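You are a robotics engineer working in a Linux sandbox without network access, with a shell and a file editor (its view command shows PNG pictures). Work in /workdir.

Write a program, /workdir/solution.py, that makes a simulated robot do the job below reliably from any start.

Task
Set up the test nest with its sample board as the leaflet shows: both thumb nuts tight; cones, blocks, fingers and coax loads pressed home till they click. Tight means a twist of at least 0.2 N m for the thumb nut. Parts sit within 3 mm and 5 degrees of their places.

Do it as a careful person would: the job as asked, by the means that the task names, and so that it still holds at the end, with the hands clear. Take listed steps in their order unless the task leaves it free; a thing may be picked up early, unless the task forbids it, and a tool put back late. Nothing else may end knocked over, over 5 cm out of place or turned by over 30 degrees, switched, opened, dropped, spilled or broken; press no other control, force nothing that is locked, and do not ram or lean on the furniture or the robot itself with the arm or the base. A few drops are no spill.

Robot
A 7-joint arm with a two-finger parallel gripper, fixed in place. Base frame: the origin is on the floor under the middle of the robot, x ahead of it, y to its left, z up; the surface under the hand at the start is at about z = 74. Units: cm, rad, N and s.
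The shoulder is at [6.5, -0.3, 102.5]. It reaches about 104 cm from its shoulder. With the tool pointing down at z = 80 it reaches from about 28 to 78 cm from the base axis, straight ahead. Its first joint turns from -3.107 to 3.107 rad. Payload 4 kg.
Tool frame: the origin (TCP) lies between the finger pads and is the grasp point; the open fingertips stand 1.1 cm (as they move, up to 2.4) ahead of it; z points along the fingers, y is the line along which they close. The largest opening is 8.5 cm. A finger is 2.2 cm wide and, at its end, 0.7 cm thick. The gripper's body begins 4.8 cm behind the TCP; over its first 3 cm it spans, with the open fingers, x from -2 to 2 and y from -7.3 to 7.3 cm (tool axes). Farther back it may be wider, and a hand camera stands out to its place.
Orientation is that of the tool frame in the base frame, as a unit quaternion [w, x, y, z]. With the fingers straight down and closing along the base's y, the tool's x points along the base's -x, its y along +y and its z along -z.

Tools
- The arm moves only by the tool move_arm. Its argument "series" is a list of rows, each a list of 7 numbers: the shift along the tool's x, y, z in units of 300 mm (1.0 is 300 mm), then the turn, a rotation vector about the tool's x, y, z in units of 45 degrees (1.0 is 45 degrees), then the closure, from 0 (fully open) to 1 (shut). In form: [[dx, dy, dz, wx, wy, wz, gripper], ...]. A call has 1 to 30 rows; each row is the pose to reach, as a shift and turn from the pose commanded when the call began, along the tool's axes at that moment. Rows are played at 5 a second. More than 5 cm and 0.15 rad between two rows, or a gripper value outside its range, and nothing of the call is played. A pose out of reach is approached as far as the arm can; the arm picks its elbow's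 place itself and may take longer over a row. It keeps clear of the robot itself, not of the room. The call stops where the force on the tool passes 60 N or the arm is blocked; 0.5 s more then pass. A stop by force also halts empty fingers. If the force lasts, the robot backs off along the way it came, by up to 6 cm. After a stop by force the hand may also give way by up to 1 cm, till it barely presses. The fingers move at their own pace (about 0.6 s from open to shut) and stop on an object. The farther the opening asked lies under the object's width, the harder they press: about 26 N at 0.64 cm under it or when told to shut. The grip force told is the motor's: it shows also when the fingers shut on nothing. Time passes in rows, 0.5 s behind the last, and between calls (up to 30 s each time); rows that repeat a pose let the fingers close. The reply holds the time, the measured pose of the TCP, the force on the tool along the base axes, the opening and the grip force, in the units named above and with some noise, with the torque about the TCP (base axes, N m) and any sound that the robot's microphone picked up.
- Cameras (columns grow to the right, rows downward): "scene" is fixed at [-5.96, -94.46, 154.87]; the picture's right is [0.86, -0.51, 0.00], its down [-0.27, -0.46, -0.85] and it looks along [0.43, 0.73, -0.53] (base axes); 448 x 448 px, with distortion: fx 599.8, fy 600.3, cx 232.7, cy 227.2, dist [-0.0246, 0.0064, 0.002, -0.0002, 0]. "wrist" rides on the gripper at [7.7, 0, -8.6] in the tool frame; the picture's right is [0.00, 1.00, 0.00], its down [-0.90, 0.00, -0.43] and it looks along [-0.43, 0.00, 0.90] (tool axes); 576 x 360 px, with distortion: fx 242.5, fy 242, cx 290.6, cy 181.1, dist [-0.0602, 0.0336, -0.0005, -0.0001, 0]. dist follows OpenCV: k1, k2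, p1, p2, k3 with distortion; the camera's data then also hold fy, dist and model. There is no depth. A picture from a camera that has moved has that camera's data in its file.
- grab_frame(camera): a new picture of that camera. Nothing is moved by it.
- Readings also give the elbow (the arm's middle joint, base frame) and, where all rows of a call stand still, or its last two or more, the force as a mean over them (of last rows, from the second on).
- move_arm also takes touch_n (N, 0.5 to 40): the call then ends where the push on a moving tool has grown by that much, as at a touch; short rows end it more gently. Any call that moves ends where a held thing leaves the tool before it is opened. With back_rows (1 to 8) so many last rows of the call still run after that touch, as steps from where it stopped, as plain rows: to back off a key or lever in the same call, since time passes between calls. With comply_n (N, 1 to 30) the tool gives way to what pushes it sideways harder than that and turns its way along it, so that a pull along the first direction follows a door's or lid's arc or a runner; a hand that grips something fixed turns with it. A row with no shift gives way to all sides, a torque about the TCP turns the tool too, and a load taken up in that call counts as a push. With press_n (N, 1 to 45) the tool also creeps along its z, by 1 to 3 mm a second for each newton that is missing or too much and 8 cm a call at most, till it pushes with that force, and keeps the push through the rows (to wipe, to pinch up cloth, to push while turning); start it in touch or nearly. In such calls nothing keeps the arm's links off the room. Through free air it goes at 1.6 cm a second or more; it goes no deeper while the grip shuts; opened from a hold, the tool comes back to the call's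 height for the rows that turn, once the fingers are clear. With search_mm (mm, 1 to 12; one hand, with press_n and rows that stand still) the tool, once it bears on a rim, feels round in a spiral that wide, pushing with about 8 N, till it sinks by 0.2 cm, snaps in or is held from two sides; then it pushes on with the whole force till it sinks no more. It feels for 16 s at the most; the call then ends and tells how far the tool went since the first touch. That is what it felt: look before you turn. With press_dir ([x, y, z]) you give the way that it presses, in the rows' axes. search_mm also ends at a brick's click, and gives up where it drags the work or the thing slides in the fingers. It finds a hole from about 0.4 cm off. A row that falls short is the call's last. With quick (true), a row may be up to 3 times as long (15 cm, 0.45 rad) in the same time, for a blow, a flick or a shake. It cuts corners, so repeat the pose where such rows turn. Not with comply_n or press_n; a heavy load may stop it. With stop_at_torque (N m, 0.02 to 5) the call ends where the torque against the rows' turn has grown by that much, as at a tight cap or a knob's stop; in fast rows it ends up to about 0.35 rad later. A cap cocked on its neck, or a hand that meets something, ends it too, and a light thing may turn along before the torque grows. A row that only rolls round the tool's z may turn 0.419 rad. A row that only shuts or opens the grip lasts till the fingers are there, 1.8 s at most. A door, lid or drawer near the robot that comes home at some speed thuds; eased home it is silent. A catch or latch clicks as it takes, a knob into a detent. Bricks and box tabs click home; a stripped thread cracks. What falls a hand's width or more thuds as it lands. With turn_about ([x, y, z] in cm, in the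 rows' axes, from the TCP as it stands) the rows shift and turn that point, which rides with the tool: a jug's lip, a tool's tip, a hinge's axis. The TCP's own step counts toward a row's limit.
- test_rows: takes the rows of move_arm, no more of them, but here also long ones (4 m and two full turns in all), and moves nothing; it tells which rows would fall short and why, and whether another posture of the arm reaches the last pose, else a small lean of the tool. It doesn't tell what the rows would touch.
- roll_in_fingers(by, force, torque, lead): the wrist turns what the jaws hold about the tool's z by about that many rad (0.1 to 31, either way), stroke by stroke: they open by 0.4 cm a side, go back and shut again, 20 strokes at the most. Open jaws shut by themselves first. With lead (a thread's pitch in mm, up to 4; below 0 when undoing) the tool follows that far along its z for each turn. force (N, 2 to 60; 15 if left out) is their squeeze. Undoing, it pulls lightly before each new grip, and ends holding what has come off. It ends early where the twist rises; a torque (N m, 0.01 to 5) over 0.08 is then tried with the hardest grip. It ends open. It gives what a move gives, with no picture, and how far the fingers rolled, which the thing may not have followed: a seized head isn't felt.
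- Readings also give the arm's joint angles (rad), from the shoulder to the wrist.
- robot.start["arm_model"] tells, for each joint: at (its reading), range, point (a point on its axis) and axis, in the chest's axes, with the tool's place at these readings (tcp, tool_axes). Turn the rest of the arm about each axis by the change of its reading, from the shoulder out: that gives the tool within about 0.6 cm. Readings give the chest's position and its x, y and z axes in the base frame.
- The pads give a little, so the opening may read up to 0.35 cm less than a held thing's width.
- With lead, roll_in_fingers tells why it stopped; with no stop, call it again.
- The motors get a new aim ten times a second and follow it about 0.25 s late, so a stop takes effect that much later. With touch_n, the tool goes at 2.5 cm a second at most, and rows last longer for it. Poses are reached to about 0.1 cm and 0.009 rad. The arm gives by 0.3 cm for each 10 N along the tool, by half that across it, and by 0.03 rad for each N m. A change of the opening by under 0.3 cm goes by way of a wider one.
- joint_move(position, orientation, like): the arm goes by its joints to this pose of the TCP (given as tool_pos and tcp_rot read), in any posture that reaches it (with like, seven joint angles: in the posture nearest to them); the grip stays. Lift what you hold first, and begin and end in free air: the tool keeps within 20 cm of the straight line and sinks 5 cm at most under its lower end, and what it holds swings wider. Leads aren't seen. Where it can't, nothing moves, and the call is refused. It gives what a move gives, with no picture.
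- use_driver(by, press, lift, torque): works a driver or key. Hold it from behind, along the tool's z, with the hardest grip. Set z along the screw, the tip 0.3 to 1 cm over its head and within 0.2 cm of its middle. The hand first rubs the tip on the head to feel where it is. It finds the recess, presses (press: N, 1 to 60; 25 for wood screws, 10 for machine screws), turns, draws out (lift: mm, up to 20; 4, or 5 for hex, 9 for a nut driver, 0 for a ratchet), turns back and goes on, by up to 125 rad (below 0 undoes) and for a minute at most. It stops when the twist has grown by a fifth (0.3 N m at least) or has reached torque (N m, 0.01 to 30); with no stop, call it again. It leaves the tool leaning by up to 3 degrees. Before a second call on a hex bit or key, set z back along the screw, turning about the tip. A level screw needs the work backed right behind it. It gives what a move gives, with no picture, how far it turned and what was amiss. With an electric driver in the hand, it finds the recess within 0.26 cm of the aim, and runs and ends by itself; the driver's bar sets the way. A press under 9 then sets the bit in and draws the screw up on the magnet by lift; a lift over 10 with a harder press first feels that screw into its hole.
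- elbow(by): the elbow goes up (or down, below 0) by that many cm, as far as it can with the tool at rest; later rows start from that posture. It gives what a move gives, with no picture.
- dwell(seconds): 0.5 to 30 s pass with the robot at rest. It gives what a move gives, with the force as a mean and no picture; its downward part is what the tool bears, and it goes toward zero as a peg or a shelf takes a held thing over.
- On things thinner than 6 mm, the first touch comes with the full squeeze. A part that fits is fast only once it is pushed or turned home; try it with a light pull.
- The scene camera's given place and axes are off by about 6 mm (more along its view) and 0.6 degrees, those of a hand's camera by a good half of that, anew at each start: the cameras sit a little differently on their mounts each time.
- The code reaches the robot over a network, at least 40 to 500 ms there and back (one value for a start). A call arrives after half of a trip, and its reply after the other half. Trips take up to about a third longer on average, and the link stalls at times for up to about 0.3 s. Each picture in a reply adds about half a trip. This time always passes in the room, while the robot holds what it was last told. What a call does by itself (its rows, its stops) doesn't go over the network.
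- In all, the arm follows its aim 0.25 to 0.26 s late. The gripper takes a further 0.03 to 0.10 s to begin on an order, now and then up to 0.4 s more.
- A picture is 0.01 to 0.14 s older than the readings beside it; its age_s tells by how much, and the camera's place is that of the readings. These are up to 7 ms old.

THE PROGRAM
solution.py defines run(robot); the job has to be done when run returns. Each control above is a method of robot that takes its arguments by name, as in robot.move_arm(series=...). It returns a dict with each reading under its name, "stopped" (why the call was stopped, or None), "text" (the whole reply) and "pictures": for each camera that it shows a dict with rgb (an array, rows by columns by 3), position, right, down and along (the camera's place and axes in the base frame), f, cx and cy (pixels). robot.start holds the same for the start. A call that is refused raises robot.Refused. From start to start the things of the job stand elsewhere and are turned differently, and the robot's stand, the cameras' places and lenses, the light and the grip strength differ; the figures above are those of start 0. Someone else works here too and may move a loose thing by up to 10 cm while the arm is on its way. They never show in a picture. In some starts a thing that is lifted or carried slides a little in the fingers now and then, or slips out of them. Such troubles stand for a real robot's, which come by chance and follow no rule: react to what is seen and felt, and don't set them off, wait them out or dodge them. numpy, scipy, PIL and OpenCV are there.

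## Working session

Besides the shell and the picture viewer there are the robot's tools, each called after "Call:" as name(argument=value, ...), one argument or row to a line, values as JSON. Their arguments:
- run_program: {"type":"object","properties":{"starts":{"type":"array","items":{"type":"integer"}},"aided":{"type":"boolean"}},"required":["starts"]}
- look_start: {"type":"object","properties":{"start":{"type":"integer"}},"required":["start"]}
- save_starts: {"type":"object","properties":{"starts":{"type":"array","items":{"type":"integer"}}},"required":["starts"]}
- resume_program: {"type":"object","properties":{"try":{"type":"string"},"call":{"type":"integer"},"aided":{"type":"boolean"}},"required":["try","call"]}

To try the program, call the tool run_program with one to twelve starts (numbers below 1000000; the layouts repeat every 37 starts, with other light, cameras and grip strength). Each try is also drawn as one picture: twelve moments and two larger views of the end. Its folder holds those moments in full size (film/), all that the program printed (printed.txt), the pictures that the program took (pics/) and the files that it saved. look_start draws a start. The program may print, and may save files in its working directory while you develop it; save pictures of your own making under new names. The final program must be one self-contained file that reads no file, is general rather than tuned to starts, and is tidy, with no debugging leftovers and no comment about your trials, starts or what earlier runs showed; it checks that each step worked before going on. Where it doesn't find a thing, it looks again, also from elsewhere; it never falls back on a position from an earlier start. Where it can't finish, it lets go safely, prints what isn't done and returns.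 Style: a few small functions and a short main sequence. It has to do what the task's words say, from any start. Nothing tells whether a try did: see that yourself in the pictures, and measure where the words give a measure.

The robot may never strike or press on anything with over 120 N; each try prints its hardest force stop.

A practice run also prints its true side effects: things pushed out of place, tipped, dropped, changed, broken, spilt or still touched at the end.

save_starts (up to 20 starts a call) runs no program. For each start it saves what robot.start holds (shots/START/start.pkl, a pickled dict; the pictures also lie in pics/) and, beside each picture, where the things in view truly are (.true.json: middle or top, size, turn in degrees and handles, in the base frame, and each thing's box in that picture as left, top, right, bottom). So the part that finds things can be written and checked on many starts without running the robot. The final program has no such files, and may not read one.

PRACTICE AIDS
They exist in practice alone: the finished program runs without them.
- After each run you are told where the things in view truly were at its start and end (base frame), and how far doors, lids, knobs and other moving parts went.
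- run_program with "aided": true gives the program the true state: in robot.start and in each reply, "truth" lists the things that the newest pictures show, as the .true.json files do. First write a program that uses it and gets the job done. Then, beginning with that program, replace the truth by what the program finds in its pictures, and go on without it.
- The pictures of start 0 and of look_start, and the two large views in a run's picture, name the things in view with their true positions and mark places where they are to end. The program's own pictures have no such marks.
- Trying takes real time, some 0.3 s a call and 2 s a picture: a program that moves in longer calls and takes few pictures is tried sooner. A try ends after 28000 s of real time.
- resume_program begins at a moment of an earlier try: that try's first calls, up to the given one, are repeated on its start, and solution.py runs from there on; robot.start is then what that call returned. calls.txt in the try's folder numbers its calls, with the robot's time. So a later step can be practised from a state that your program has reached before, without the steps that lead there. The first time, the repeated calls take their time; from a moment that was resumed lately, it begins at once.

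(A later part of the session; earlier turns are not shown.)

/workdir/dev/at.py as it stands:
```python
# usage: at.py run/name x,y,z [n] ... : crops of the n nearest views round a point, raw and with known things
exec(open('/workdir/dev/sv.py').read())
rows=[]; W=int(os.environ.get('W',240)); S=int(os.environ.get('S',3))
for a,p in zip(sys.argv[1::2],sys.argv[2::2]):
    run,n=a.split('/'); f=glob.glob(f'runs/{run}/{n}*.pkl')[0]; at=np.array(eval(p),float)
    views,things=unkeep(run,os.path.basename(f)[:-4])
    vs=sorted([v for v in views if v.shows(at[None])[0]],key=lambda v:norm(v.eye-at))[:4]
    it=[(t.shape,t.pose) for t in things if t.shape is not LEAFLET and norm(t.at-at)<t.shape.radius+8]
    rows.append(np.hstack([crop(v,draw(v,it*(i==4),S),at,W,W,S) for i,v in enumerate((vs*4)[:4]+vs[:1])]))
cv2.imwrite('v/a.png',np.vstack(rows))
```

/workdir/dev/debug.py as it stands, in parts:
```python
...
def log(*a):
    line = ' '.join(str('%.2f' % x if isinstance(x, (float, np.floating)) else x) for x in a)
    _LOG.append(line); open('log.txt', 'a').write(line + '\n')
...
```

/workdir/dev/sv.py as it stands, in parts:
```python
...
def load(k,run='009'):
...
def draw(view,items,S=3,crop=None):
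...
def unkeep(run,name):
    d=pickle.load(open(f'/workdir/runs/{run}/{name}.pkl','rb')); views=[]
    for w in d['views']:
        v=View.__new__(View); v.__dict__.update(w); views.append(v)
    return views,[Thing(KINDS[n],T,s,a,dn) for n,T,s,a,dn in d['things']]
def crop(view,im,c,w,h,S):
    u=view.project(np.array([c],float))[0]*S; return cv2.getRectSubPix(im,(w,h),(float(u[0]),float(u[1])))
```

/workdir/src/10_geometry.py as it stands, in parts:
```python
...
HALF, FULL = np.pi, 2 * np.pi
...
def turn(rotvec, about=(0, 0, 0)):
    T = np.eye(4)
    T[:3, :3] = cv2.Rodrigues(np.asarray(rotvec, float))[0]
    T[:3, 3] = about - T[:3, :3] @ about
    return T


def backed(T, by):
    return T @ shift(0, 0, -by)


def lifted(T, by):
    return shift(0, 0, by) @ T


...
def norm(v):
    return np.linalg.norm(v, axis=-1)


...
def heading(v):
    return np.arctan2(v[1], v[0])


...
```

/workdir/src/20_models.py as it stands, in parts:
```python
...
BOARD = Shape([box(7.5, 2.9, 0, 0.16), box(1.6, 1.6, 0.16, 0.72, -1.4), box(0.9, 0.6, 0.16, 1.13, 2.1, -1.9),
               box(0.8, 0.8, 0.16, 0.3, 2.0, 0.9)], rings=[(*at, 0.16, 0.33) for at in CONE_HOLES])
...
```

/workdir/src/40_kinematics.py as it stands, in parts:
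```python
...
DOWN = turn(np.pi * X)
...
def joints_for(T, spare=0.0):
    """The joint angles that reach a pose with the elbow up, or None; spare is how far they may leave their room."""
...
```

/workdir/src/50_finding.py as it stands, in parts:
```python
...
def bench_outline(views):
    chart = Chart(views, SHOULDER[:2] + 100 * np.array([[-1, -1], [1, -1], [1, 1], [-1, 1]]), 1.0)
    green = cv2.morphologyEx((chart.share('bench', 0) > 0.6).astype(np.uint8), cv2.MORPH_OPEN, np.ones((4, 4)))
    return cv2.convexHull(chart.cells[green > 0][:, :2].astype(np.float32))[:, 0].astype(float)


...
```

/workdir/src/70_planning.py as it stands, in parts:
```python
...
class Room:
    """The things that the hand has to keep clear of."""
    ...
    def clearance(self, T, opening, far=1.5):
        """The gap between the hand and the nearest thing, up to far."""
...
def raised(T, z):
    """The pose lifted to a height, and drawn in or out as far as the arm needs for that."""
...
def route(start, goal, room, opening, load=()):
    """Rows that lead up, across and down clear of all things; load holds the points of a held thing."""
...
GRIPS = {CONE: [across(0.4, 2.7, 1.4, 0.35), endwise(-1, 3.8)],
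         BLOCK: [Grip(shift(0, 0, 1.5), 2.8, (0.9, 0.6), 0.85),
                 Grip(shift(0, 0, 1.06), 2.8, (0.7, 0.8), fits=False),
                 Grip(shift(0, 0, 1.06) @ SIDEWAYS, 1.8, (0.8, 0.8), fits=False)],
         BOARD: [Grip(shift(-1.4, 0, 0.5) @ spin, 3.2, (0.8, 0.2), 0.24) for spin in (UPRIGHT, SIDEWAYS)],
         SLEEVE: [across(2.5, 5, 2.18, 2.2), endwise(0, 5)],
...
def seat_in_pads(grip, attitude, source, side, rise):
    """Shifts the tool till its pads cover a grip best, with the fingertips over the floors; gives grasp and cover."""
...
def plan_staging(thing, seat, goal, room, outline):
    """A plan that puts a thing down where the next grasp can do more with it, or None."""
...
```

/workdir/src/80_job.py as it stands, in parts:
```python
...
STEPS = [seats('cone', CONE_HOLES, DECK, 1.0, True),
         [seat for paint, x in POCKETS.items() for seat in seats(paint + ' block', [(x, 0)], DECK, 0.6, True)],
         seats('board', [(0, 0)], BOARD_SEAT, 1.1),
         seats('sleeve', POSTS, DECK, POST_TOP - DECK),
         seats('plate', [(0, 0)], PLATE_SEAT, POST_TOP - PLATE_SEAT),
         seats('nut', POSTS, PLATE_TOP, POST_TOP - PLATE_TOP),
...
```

View /workdir/v/a.png

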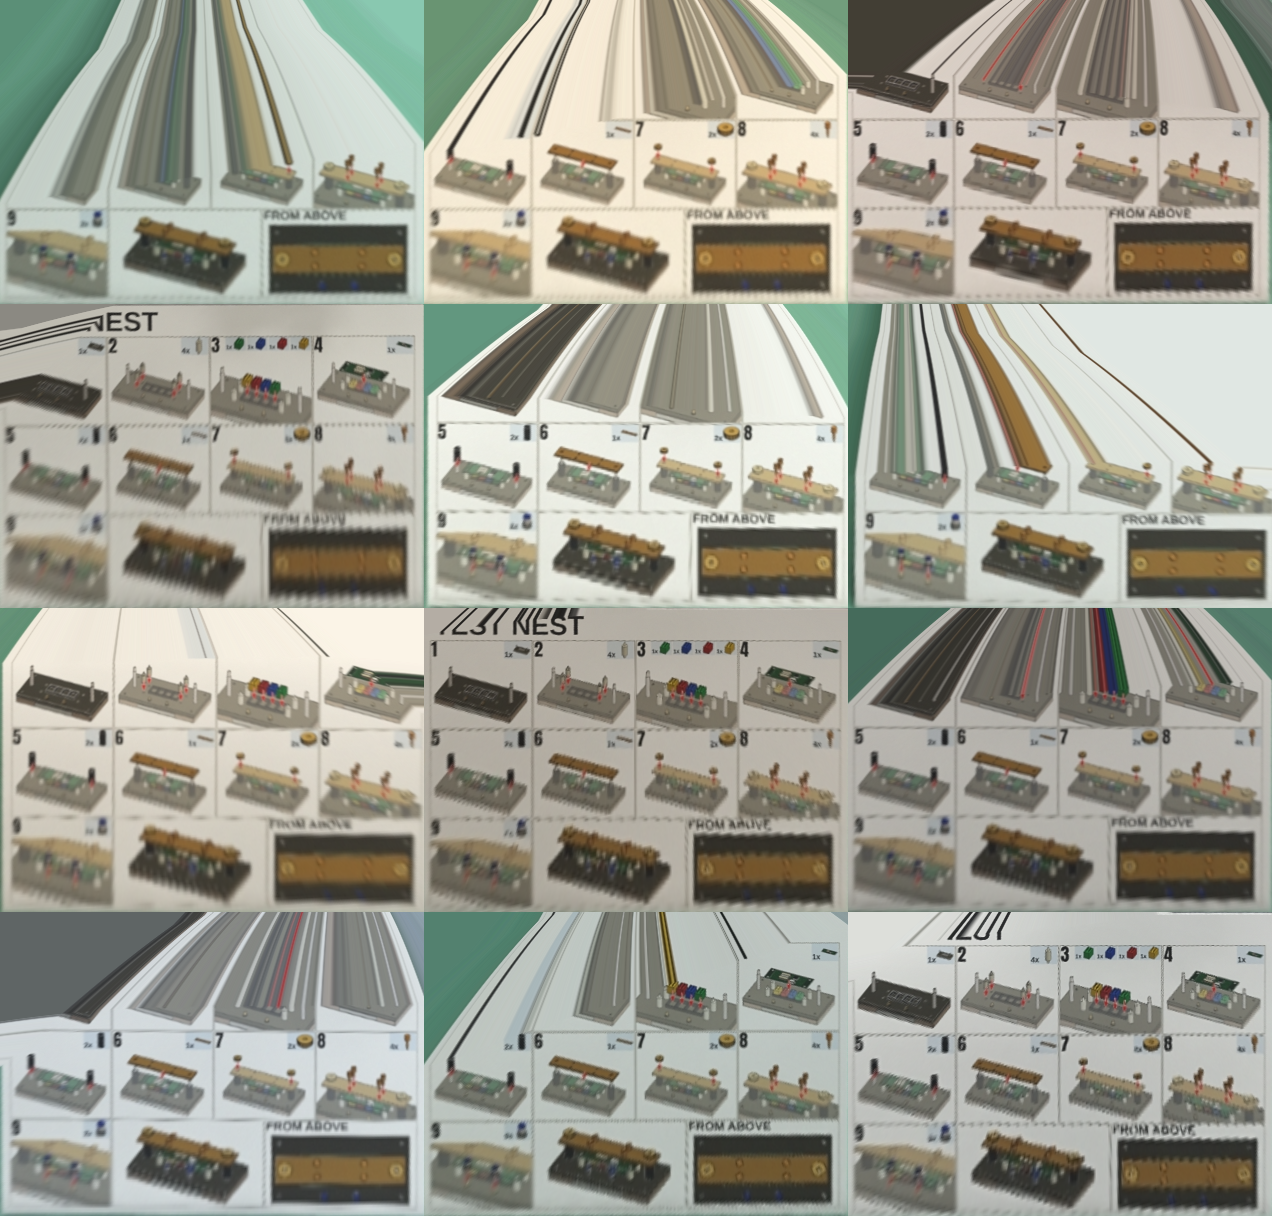

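```bash
cd /workdir; python3 dev/sum.py 019 | cut -c1-190 | head -150; nproc
```

```text
== start 1
[cone direct 1.27 t=143.5]  hold 0.34 1.57 [-0.06 0.03 0.03] [0.12 1.16 0. ] 1.38 [008_hold]
[cone direct 1.26 t=178.5]  hold 0.53 2.78 [-0. 0.08 0.03] [ 0.35 -1.94 0.01] 1.35 [012_hold]
  search [-0.06 0.18 0.4 ] [ 0. -0.2 -0.3] 1.35 [went: [-0.13, 0.17, -0.59]', 'it sank and bears again, or is held from two sides; the c 
[cone direct 1.30 t=216.1]  hold 0.38 2.66 [-0.06 0.04 -0.08] [0.09 0.08 0. ] 1.36 [016_hold]
[board direct 1.03 t=389.6]  hold 0.57 2.74 [-0.05 0.07 0.12] [ 0.11 -0.22 0.16] 3.21 [039_hold]
[plate direct 0.59 t=515.6]  hold 0.83 5.94 [-0.1 0.09 -0.04] [-0.1 0.28 0.18] 4.98 [051_hold]
[finger staging 0.79 t=962.1] MISHAP no way leads there t=970.0 [47.32 5.87 89. ] 4.48 [063_mishap]
[finger staging 0.79 t=981.7] MISHAP no way leads there t=989.6 [47.56 5.92 97.01] 4.48 [065_mishap]
[finger staging 0.79 t=991.5] MISHAP no way leads there t=999.2 [ 47.45 5.92 101. ] 4.48 [066_mishap]
[finger staging 0.79 t=1001.2] MISHAP no way leads there t=1009.1 [ 47.43 6.04 105.03] 4.48 [067_mishap]
== start 2
[plate direct 0.64 t=426.7]  hold 0.82 5.81 [ 0.04 0.02 -0.06] [-0.01 0.24 0.02] 5.00 [048_hold]
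[finger staging 0.66 t=1118.1]  see finger 3 0.00 [0.09 0.56 0.17] 2.31 [084_see]
  seek finger 3 [] [085_seek]
  seek finger 16 [(0.58, array([55.98, 11.11, 79.54]), -1.0)] [086_seek]
== start 3
[cone direct 1.25 t=125.3]  search [-0.06 0.03 0.45] [0.5 1.1 0.1] 1.40 [went: [-0.17, 0.03, -0.55]', 'it sank and bears again, or is held from two sides; the com 
[sleeve direct 0.59 t=420.2] MISHAP the arm was stopped on its way (the held thing left the tool; the commanded pose is now the measured one) t=435.8 [61.11 4.11 93 [047_mishap]
  seek sleeve 0 [] [048_seek]
  seek sleeve 13 [(0.77, array([60.17, 20.4 , 76.5 ]), 1.0),] [049_seek]
[plate direct 0.59 t=505.2]  hold 0.83 13.05 [ 0.08 0.03 -0.1 ] [-0.05 0.02 -0.14] 5.04 [056_hold]
[nut direct 0.73 t=535.2]  hold 0.82 3.75 [0.03 0.03 0.23] [ 0.02 0.58 -0. ] 2.56 [060_hold]
[finger staging 0.53 t=1079.6]  see finger 1 0.01 [ 0.2 -0.22 -0. ] 0.38 [081_see]
  seek finger 3 [(0.80, array([52.71, 22.28, 74.69]), -8.48, False)] [082_seek]
[finger direct 3.51 t=1107.2]  hold 0.78 2.56 [-0.06 0.03 0.21] [-0.02 4.12 0.02] 1.30 [086_hold]
[finger direct 3.24 t=1185.0]  hold 0.71 2.83 [-0. 0.06 0.15] [-0.09 4.42 0.07] 1.32 [094_hold]
== start 4
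[blue block direct t=309.9]  hold 0.88 4.57 [0.02 0. 0.31] [ 0.02 -0.4 -0.01] 2.80 [031_hold]
[green block staging t=340.4]  hold 0.73 2.69 [-0.22 0. 0.13] [ 0.01 -1.26 -0.02] 2.81 [035_hold]
[plate direct 0.64 t=531.1]  hold 0.90 10.07 [ 0.06 -0.01 0.34] [-0.09 0.42 -0.09] 5.00 [057_hold]
[nut direct 0.74 t=556.9]  hold 0.88 2.53 [ 0.01 -0. -0.01] [ 0.02 4.56 -0. ] 2.56 [061_hold]
[nut direct 0.74 t=791.9]  search [ 0.07 -0.03 0.75] [ 0.8 -0.3 0. ] 2.56 [went: [0.06, -0.03, -0.7]', 'it sank and bears again, or is held from two sides; the c 
[finger direct 3.48 t=1036.3]  hold 0.56 4.05 [ 0.02 -0.06 0.22] [ 0.03 5.35 -0.07] 1.36 [075_hold]
[finger direct 3.58 t=1299.1] MISHAP the arm was stopped on its way (the held thing left the tool; the commanded pose is now the measured one) t=1329.3 [51.34 4.13 9 [098_mishap]
  seek finger 0 [] [099_seek]
  seek finger 13 [(0.72, array([51.69, 10.87, 74.69]), -1.15, False)] [100_seek]
[load direct 1.02 t=1463.7]  press 32 [ 0.12 -0.03 -0.43] [-5.3 0. 31. ] 1.30 [] 
  press 44 [ 0.12 -0.03 -0.44] [-7.8 -1.4 42.5] 1.30 [] [113_top]
== start 5
[cone direct 1.26 t=84.3]  hold 0.57 4.51 [0.07 0.07 0.13] [ 0.26 -1.09 0.01] 1.35 [004_hold]
[cone direct 1.24 t=147.8]  search [-0.24 0.22 0.37] [ 0.3 0.3 -1. ] 1.37 [went: [-0.34, 0.18, -0.57]', 'it sank and bears again, or is held from two sides; the c 
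[yellow block direct t=302.6] MISHAP the arm was stopped on its way (the held thing left the tool; the commanded pose is now the measured one) t=326.8 [59.13 10.09 8 [023_mishap]
  seek yellow block 0 [] [024_seek]
  seek yellow block 13 [(0.77, array([60.01, 27.11, 75.06]), -1.0)] [025_seek]
== start 6
[red block staging t=293.1]  hold 0.91 3.17 [-0.24 0. 0.09] [ 0. -0.16 -0. ] 1.80 [024_hold]
[plate direct 0.60 t=651.7]  hold 0.86 6.13 [ 0.04 0.01 -0.06] [-0.05 0.16 -0.1 ] 5.01 [060_hold]
[nut direct 0.73 t=912.6]  search [ 0.65 -0.11 1.46] [1.9 2.8 7.7] 2.73 [went: [0.58, -0.14, 0.0]'] 
 MISHAP the nut did not go in t=955.9 [47.15 16.38 87.38] 2.73 [071_mishap]
  seek nut 3 [(0.91, array([74.05, 14.22, 74.75]), 1.0),] [075_seek]
 MISHAP the nut did not go home t=1170.4 [ 46.5 17.44 101.21] 3.95 [076_mishap]
[nut direct 0.98 t=1177.2]  see nut 1 0.01 [ 0.08 0.23 -0. ] 0.00 [077_see]
  seek nut 3 [] [078_seek]
  seek nut 14 [(0.61, array([56.48, 17.09, 81.68]), -2.94, False)] [079_seek]
== start 7
== start 8
[yellow block staging t=236.5]  hold 0.93 2.66 [-0.18 -0. 0.03] [-0.02 -1.39 0.03] 2.78 [020_hold]
[nut direct 0.73 t=520.1]  seek nut 3 [(0.41, array([31.54, 24.12, 75.38]), -9.31, False)] [058_seek]
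 MISHAP the nut did not go home t=753.4 [ 46.39 21.42 101.1 ] 3.87 [059_mishap]
[nut direct 0.73 t=762.6]  search [ 0.46 -0.25 1.49] [1.9 2.3 7.1] 2.54 [went: [0.49, -0.26, 0.0]'] 
 MISHAP the nut did not go in t=805.9 [46.99 20.26 87.43] 2.54 [064_mishap]
  search [ 0.61 -0.21 1.48] [0.9 2.9 7.1] 2.54 [went: [0.57, -0.22, 0.0]'] 
 MISHAP the nut did not go in t=830.6 [47.14 20.29 87.42] 2.54 [067_mishap]
  search [ 0.53 -0.23 1.47] [1.1 2.6 6.1] 2.54 [went: [0.54, -0.23, 0.0]'] 
 MISHAP the nut did not go in t=855.1 [47.07 20.32 87.41] 2.54 [070_mishap]
  search [ 0.48 -0.28 1.45] [0.3 2.3 5.9] 2.54 [went: [0.52, -0.31, 0.0]'] 
 MISHAP the nut did not go in t=879.7 [47.05 20.25 87.39] 2.54 [073_mishap]
  search [ 0.61 -0.23 1.45] [0.5 2.5 7. ] 2.54 [went: [0.58, -0.25, 0.0]'] 
 MISHAP the nut did not go in t=904.3 [47.17 20.3 87.39] 2.54 [076_mishap]
  search [ 0.5 -0.25 1.46] [1.8 3.6 6.9] 2.54 [went: [0.52, -0.28, 0.0]'] 
 MISHAP the nut did not go in t=929.2 [47.07 20.25 87.4 ] 2.54 [079_mishap]
  search [ 0.52 -0.28 1.46] [0.8 1.6 7.5] 2.54 [went: [0.51, -0.27, 0.0]'] 
 MISHAP the nut did not go in t=953.7 [47.08 20.23 87.4 ] 2.54 [082_mishap]
  search [ 0.56 -0.21 1.45] [1.5 3. 7.6] 2.54 [went: [0.56, -0.22, 0.0]'] 
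 MISHAP the nut did not go in t=978.3 [47.08 20.3 87.39] 2.54 [085_mishap]
  search [ 0.57 -0.13 1.47] [1.3 3.8 5.7] 2.54 [went: [0.58, -0.16, 0.0]'] 
 MISHAP the nut did not go in t=1002.9 [47.13 20.38 87.41] 2.54 [088_mishap]
== start 9
[cone direct 1.24 t=140.2]  hold 0.00 0.00 [0. 0. 0.] [-0. 0. -0.] 0.00 [008_hold]
 MISHAP the arm was stopped over the nest (the held thing left the tool; the commanded pose is now the measured one) t=162.6 [ 33.75 -22 [010_mishap]
  seek cone 2 [(0.72, array([46.68, -0.61, 74.7 ]), 6.49, False)] [011_seek]
[cone direct 1.24 t=178.8]  search [-0.11 0.11 0.88] [ 3.4 1.1 10.3] 1.36 [went: [-0.08, 0.02, -0.01]'] 
 MISHAP the cone did not go in t=221.1 [ 33.66 -22.63 81.1 ] 1.36 [016_mishap]
  search [-0.03 0.07 0.89] [-2.6 -2.4 9. ] 1.36 [went: [0.02, 0.03, -0.02]'] 
 MISHAP the cone did not go in t=245.6 [ 33.74 -22.65 81.11] 1.36 [019_mishap]
  search [-0.11 -0.01 0.9 ] [2. 5.3 6.7] 1.36 [went: [-0.05, -0.07, -0.01]'] 
 MISHAP the cone did not go in t=270.1 [ 33.69 -22.75 81.12] 1.36 [022_mishap]
  search [-0.18 -0.17 0.78] [4. 6.5 7.9] 1.36 [went: [-0.12, -0.2, -0.14]'] 
 MISHAP the cone did not go in t=294.5 [ 33.65 -22.88 81. ] 1.36 [025_mishap]
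  hold 0.60 2.53 [0.01 0.03 0.06] [ 0.1 -1.26 0. ] 1.36 [026_hold]
[cone direct 1.24 t=309.0]  search [-0.15 0.2 0.43] [1.6 0.2 0.1] 1.41 [went: [-0.22, 0.27, -0.56]', 'it sank and bears again, or is held from two sides; the comm 
== start 10
[yellow block direct t=235.8]  see yellow block 1 0.00 [0. 0. 0.] 0.00 [018_see]
  seek yellow block 3 [(0.68, array([40.71, 18.98, 75.06]), -0.99, False)] [019_seek]
== start 11
[cone direct 1.27 t=79.3]  search [-0.14 0.12 0.41] [ 0.1 -1. 0.6] 1.36 [went: [-0.27, 0.09, -0.55]', 'it sank and bears again, or is held from two sides; the co 
[board staging 1.45 t=362.8]  hold 0.56 7.24 [0.1 0.05 0.1 ] [-0.23 -0.13 1.52] 3.23 [036_hold]
[plate direct 0.59 t=521.9]  hold 0.75 3.20 [ 0.01 0.05 -0.04] [-0.01 0.02 0.01] 5.02 [051_hold]
[nut direct 0.73 t=553.1]  search [-0.09 0.02 0.67] [ 0.1 -0.9 1. ] 2.77 [went: [-0.2, -0.03, -0.77]', 'it sank and bears again, or is held from two sides; the c 
[finger staging 0.42 t=1271.8]  hold 0.75 2.65 [ 0.01 0.05 -0. ] [0.01 4.14 0.1 ] 1.36 [089_hold]
== start 12
[cone direct 1.31 t=125.9]  hold 0.69 3.78 [ 0.16 -0. -0.04] [ 0.04 -2.05 0. ] 1.38 [008_hold]
[board direct 0.83 t=367.9]  hold 0.63 2.72 [-0.01 0.02 0.02] [-0.44 1.95 0.12] 3.20 [039_hold]
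[plate direct 0.64 t=488.3]  hold 0.88 4.66 [ 0.05 -0. -0.02] [-0.02 0.04 -0.06] 4.98 [051_hold]
[nut direct 0.73 t=522.1]  hold 0.86 3.49 [-0.02 0. 0.28] [ 0.01 -0.25 0. ] 2.57 [055_hold]
[load direct 1.03 t=1375.1]  search [-0.06 0.08 0.44] [ 1.1 -0.6 -0.6] 1.44 [went: [-0.14, 0.09, -0.49]', 'it sank and bears again, or is held from two sides; the  
2
```

```bash
cd /workdir; cat > dev/parts.py <<'E'
exec(open('/workdir/dev/sv.py').read())
run=sys.argv[1]; rows=[]
L=open(f'runs/{run}/log.txt').read().split('\n')
for name in ['yellow block','blue block','load','nut','finger','sleeve']:
    ims=[]
    for i,l in enumerate(L):
        if l.startswith('  see '+name) and len(ims)<4:
            views,things=unkeep(run,L[i+1].strip()[1:-1]); v=views[0]
            t=min([t for t in things if t.kind.name==name],key=lambda t:norm(t.at-v.tool[:3,3]))
            ims.append(crop(v,draw(v,[],4),t.at,300,300,4))
    rows.append((ims*4)[:2])
cv2.imwrite('v/a.png',np.vstack([np.hstack(rows[i]+rows[i+1]) for i in (0,2,4)]))
E
python3 dev/parts.py 019_start3; grep -h "rolled\|twist" runs/019_start6/trace.txt | sed 's/.*gripper_force/gf/' | cut -c1-330 | head -12
```

```text
gf: 0.1 | joint angles: [0.456, 0.951, 0.546, 1.021, -0.468, 1.272, -2.763] | fingers rolled: 15.533 | strokes: 6
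gf: 0.1 | joint angles: [0.489, 0.96, 0.604, 1.033, -0.499, 1.269, -2.759] | fingers rolled: 15.708 | strokes: 6
gf: 0.1 | joint angles: [0.202, 0.92, -0.073, 1.011, 0.059, 1.203, 0.007] | fingers rolled: 7.191 | strokes: 6 | stopped: the twist at the wrist rose to the torque asked for
gf: 0.1 | joint angles: [1.061, 0.728, 1.084, 1.847, -0.759, 1.044, -3.058] | fingers rolled: 16.406 | strokes: 6
gf: 0.0 | joint angles: [1.077, 0.749, 1.107, 1.834, -0.763, 1.065, -3.068] | fingers rolled: 15.708 | strokes: 6
gf: 0.1 | joint angles: [0.852, 0.595, 0.693, 1.824, -0.469, 0.901, -2.016] | fingers rolled: 5.62 | strokes: 4 | stopped: the twist at the wrist rose to the torque asked for
```

View /workdir/v/a.png

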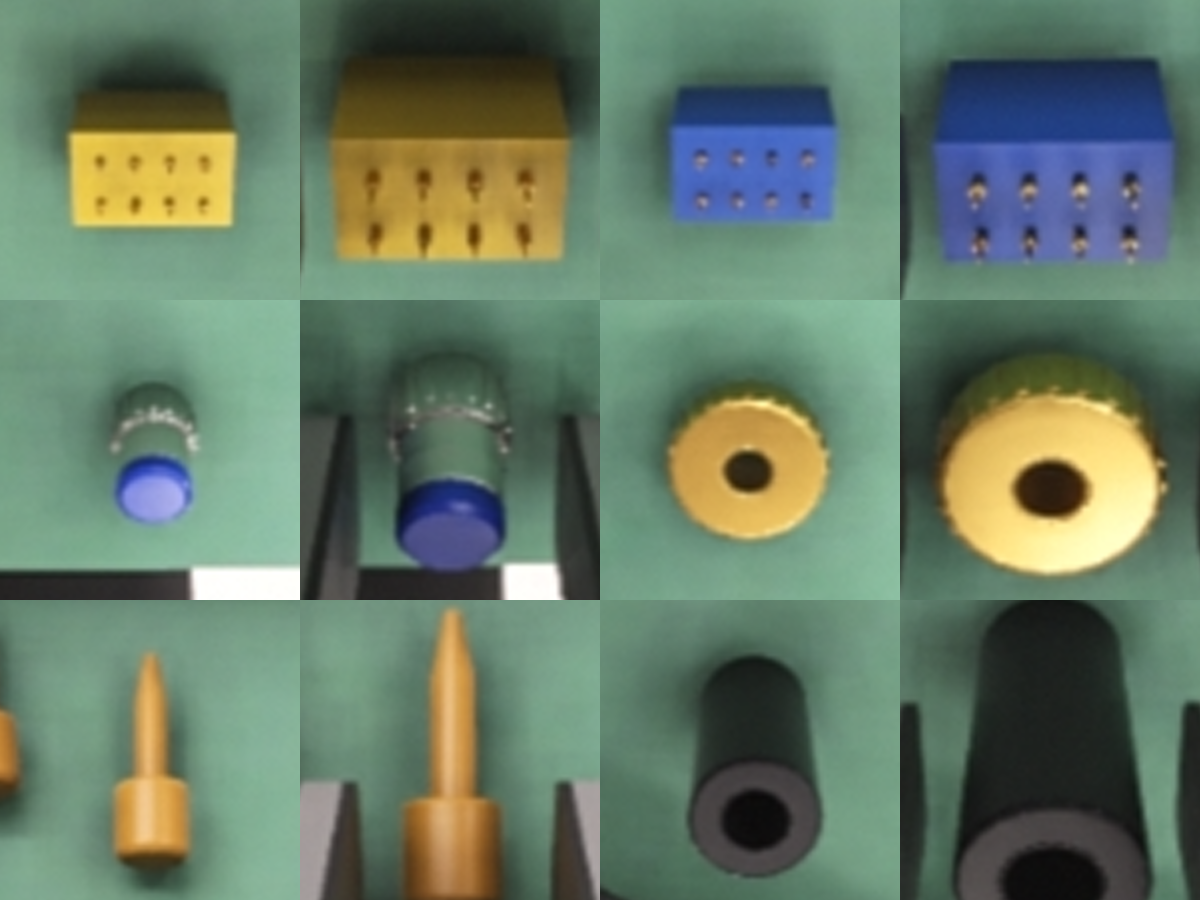

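```bash
cd /workdir; cat > dev/t17.py <<'E'
exec(open('/workdir/dev/sv.py').read())
views,things=unkeep('019_start1','063_mishap')
outline=bench_outline(unkeep('019_start1','001_survey')[0][:-5])
seat=STEPS[6][0]; goal=[t for t in things if t.kind.name=='plate'][0].pose@seat.pose
for t in things:
    if t.kind.name=='finger':
        room=Room([o for o in things if o is not t])
        p=plan_staging(t,seat,goal,room,outline)
        T=backed(p.source@p.grasp,6); print(t.at,p.cost,T[:3,3],T[:3,2],T[2,0],joints_for(T))
        print([ (z,raised(T,z) is not None and (raised(T,z)[:3,3]-T[:3,3]).round(1)) for z in (84,88,92,96,100,105)])
        print(route(views[0].tool,T,Room(things),4.48) is not None, [round(Room(things).clearance(lifted(T,z),4.48),2) for z in range(0,12,2)])
        break
f=sorted(glob.glob('runs/019_start7/*_see.pkl'))[-1]
views,things=unkeep('019_start7',os.path.basename(f)[:-4])
for t in things:
    if t.kind.name in('board','plate','tray','base'): print(t.kind.name,t.at,t.askew,t.pose[:3,2],np.degrees(heading(t.pose[:,0])),t.score)
E
python3 dev/t17.py; python3 dev/at.py 019_start7/001 33.1,-7.8,75
```

```text
[40.96 27.59 74.69] 0.7906014953089686 [42.31 28.11 82.59] [-0. -0. -1.] -1.2072972865504235e-09 [ 0.66  0.62  0.    1.77 -0.    0.74 -0.29]
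[(84, array([0. , 0. , 1.4])), (88, array([0. , 0. , 5.4])), (92, array([0. , 0. , 9.4])), (96, array([ 0. ,  0. , 13.4])), (100, array([ 0. ,  0. , 17.4])), (105, array([ 0. ,  0. , 22.4]))]
False [1.5, 1.5, 1.5, 1.5, 1.5, 1.5]
base [41.88 11.85 79.35] False [0. 0. 1.] 112.78852252592539 0.717227881382196
plate [ 44.51 -20.48  76.  ] False [ 0. -0.  1.] 90.07129654860714 0.736466657411077
board [33.08 -7.79 74.56] False [-0.  0.  1.] 177.088375919908 0.7776272920688182
tray [ 39.51 -20.52  74.8 ] False [ 0. -0.  1.] 90.02185346208915 0.5626100665353528
```

View /workdir/v/a.png

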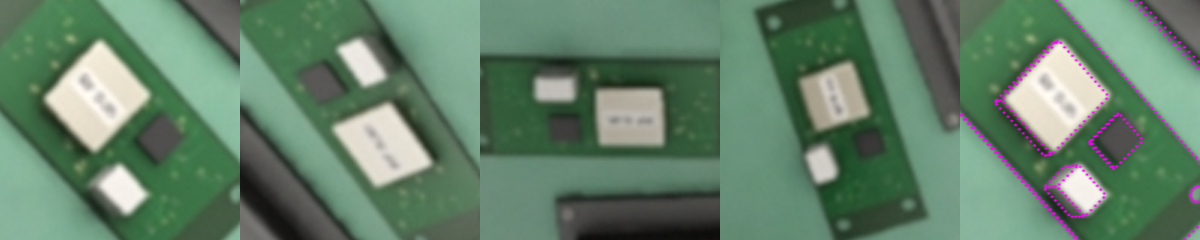

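```bash
cd /workdir; cat > dev/t17.py <<'E'
exec(open('/workdir/dev/sv.py').read())
views,things=unkeep('019_start1','063_mishap')
print(views[0].tool[:3,3],views[0].tool[:3,2],views[0].tool[:3,0],joints_for(views[0].tool,1))
f=sorted(glob.glob('runs/019_start7/*_see.pkl'))[-1]
views,things=unkeep('019_start7',os.path.basename(f)[:-4])
t=[t for t in things if t.kind.name=='board'][0]
room=Room([o for o in things if o is not t])
for grip in GRIPS[BOARD]:
  for pitch in (0,15,-15):
    for roll in (0,HALF):
        att=turn(np.radians(pitch)*Y)@DOWN@turn(roll*Z)
        g,c=seat_in_pads(grip,att,t.pose,0,0); T=t.pose@g
        print(pitch,roll,T[:3,3],c,joints_for(T,1),joints_for(backed(T,6),1),room.clearance(T,4.3))
E
python3 dev/t17.py; tail -5 runs/019_start1/trace.txt | cut -c1-330; grep -B6 -m1 MISHAP runs/019_start1/log.txt | cut -c1-200; python3 - <<'E'
import json,glob,numpy as np
R=[]
for k in range(37):
    for f in glob.glob(f'/workdir/shots/{k}/pics/*.true.json'):
        t=json.load(open(f)); t=t if isinstance(t,list) else t['things']
        for o in t: R.append((round(float(np.hypot(o['centre'][0]-6,o['centre'][1])),1),k,o['name']))
R=sorted(set(R)); print(R[:25]); print(R[-12:])
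E
```

```text
[47.32  5.87 89.  ] [-0.   -0.01 -1.  ] [-0.94 -0.34  0.01] [ 0.14  0.44  0.    1.84  0.01  0.86 -2.95]
0 0 [34.48 -7.86 76.6 ] 0.6666666666666659 [-0.27  0.56  0.    2.35 -0.    0.23 -2.92] [-0.27  0.38  0.    2.3  -0.    0.46 -2.92] 1.5
0 3.141592653589793 [34.48 -7.86 76.6 ] 0.6666666666666659 [-0.27  0.56  0.    2.35 -0.    0.23  0.22] [-0.27  0.38  0.    2.3  -0.    0.46  0.22] 1.5
15 0 [33.97 -7.84 76.79] 0.1876288865087132 [-0.36  0.56  0.    2.62 -2.87  0.3   0.04] [-0.38  0.29  0.    2.6  -1.47  0.08 -1.35] 1.5
15 3.141592653589793 [33.97 -7.84 76.79] 0.18762888650871218 [-0.36  0.56  0.    2.62 -2.87  0.3  -3.1 ] [-0.38  0.29  0.    2.6  -1.47  0.08  1.79] 1.5
-15 0 [34.99 -7.89 76.79] 0.18762888650871218 [-0.22  0.66  0.    2.09  0.07  0.65 -3.03] [-0.21  0.54  0.    2.    0.06  0.85 -3.02] 1.5
-15 3.141592653589793 [34.99 -7.89 76.79] 0.18762888650871323 [-0.22  0.66  0.    2.09  0.07  0.65  0.11] [-0.21  0.54  0.    2.    0.06  0.85  0.12] 1.5
0 0 [34.48 -7.86 76.6 ] 0.6666666666666659 [-0.27  0.56  0.    2.35 -0.    0.23 -1.35] [-0.27  0.38  0.    2.3  -0.    0.46 -1.35] 1.5
0 3.141592653589793 [34.48 -7.86 76.6 ] 0.6666666666666659 [-0.27  0.56  0.    2.35 -0.    0.23  1.79] [-0.27  0.38  0.    2.3  -0.    0.46  1.79] 1.5
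15 0 [34.45 -8.37 76.79] 0.1876288865087132 [-0.53  0.61  0.    2.26 -0.55  0.45 -0.57] [-0.57  0.46  0.    2.2  -0.38  0.65 -0.73] 1.5
15 3.141592653589793 [34.45 -8.37 76.79] 0.18762888650871218 [-0.53  0.61  0.    2.26 -0.55  0.45  2.57] [-0.57  0.46  0.    2.2  -0.38  0.65  2.41] 1.5
-15 0 [34.51 -7.36 76.79] 0.18762888650871218 [ 0.02  0.58  0.    2.38  0.93  0.33 -2.55] [ 0.08  0.4   0.    2.33  0.55  0.51 -2.19] 1.5
-15 3.141592653589793 [34.51 -7.36 76.79] 0.18762888650871323 [0.02 0.58 0.   2.38 0.93 0.33 0.59] [0.08 0.4  0.   2.33 0.55 0.51 0.95] 1.5
time: 1040.8 | tool_pos: [47.59, 5.96, 121.02] | tcp_rot: [-0.002, -0.172, 0.985, -0.002] | wrist_force: [-0.3, 0.2, -0.2] | moment: [0.01, -0.01, 0.01] | grip_width: 4.48 | gripper_force: 0.0 | joint angles: [0.749, 0.382, 1.077, 1.007, -0.351, 1.927, -2.628]
time: 1048.6 | tool_pos: [47.58, 5.96, 120.99] | tcp_rot: [-0.002, -0.172, 0.985, -0.002] | wrist_force: [0.9, -1.0, 0.3] | mean force: [-0.05, 0.25, 0.09] | moment: [0.03, 0.05, 0.02] | grip_width: 4.48 | gripper_force: 0.1 | joint angles: [0.75, 0.382, 1.077, 1.009, -0.351, 1.927, -2.628]
time: 1050.8 | tool_pos: [47.69, 6.04, 125.07] | tcp_rot: [-0.003, -0.172, 0.985, -0.002] | wrist_force: [0.0, 0.4, -1.2] | moment: [0.0, 0.01, -0.02] | grip_width: 4.48 | gripper_force: 0.0 | joint angles: [0.456, 0.358, 0.609, 0.787, -0.222, 2.051, -2.777]
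time: 1059.1 | tool_pos: [47.68, 6.01, 125.07] | tcp_rot: [-0.002, -0.172, 0.985, -0.001] | wrist_force: [-0.9, -0.2, 0.0] | mean force: [-0.28, -0.09, 0.15] | moment: [-0.02, -0.04, 0.01] | grip_width: 4.48 | gripper_force: 0.0 | joint angles: [0.457, 0.356, 0.613, 0.789, -0.223, 2.049, -2.775]
time: 1060.4 | tool_pos: [47.69, 6.02, 125.28] | tcp_rot: [-0.003, -0.172, 0.985, -0.002] | wrist_force: [0.1, -1.1, 0.1] | moment: [0.0, 0.01, -0.01] | grip_width: 4.48 | gripper_force: 0.1 | joint angles: [0.349, 0.347, 0.401, 0.771, -0.145, 2.049, -2.833] | out of reach, approached as far as the arm can: row 1 (row 1: joint 6
  bear [-0.04 -0.    0.73] [-1.1  0.4  4.4] 2.54 []
  roll [0.03 0.01 0.51] [-0.2 -0.1 -0.3] 3.89 ['fingers rolled: 16.232', 'strokes: 6']
  roll [-0.02  0.02  0.29] [1.2 0.  0.7] 3.89 ['fingers rolled: 15.708', 'strokes: 6']
  roll [0.04 0.03 0.17] [ 0.2  0.  -0.2] 3.89 ['fingers rolled: 5.847', 'strokes: 5', 'stopped: the twist at the wrist rose to the torque asked for']
  [062_nut]
finger staging 0.79 0.00 t=962.1 75.22
MISHAP no way leads there t=970.0 [47.32  5.87 89.  ] 4.48
[(21.7, 4, 'probe block'), (22.5, 4, 'spacer sleeve'), (23.8, 7, 'probe block'), (26.3, 4, 'probe block'), (27.2, 12, 'thumb nut'), (27.4, 8, 'spacer sleeve'), (27.4, 12, 'spacer sleeve'), (28.2, 7, 'sample board'), (28.3, 16, 'sample board'), (28.8, 15, 'probe block'), (28.9, 30, 'spacer sleeve'), (29.4, 4, 'thumb nut'), (29.4, 23, 'probe block'), (30.5, 17, 'probe block'), (31.0, 32, 'sample board'), (31.1, 8, 'probe block'), (31.6, 4, 'guide cone'), (31.7, 15, 'spacer sleeve'), (31.8, 11, 'probe block'), (32.0, 17, 'thumb nut'), (32.4, 10, 'probe block'), (32.5, 16, 'thumb nut'), (32.7, 31, 'probe block'), (33.0, 11, 'thumb nut'), (33.3, 14, 'probe block')]
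[(79.8, 34, 'push finger'), (80.2, 12, 'probe block'), (80.2, 19, 'probe block'), (81.7, 9, 'thumb nut'), (82.4, 20, 'probe block'), (82.9, 6, 'probe block'), (83.9, 29, 'thumb nut'), (84.2, 24, 'thumb nut'), (85.9, 32, 'probe block'), (86.0, 29, 'thumb nut'), (86.3, 34, 'spacer sleeve'), (88.1, 32, 'push finger')]
```

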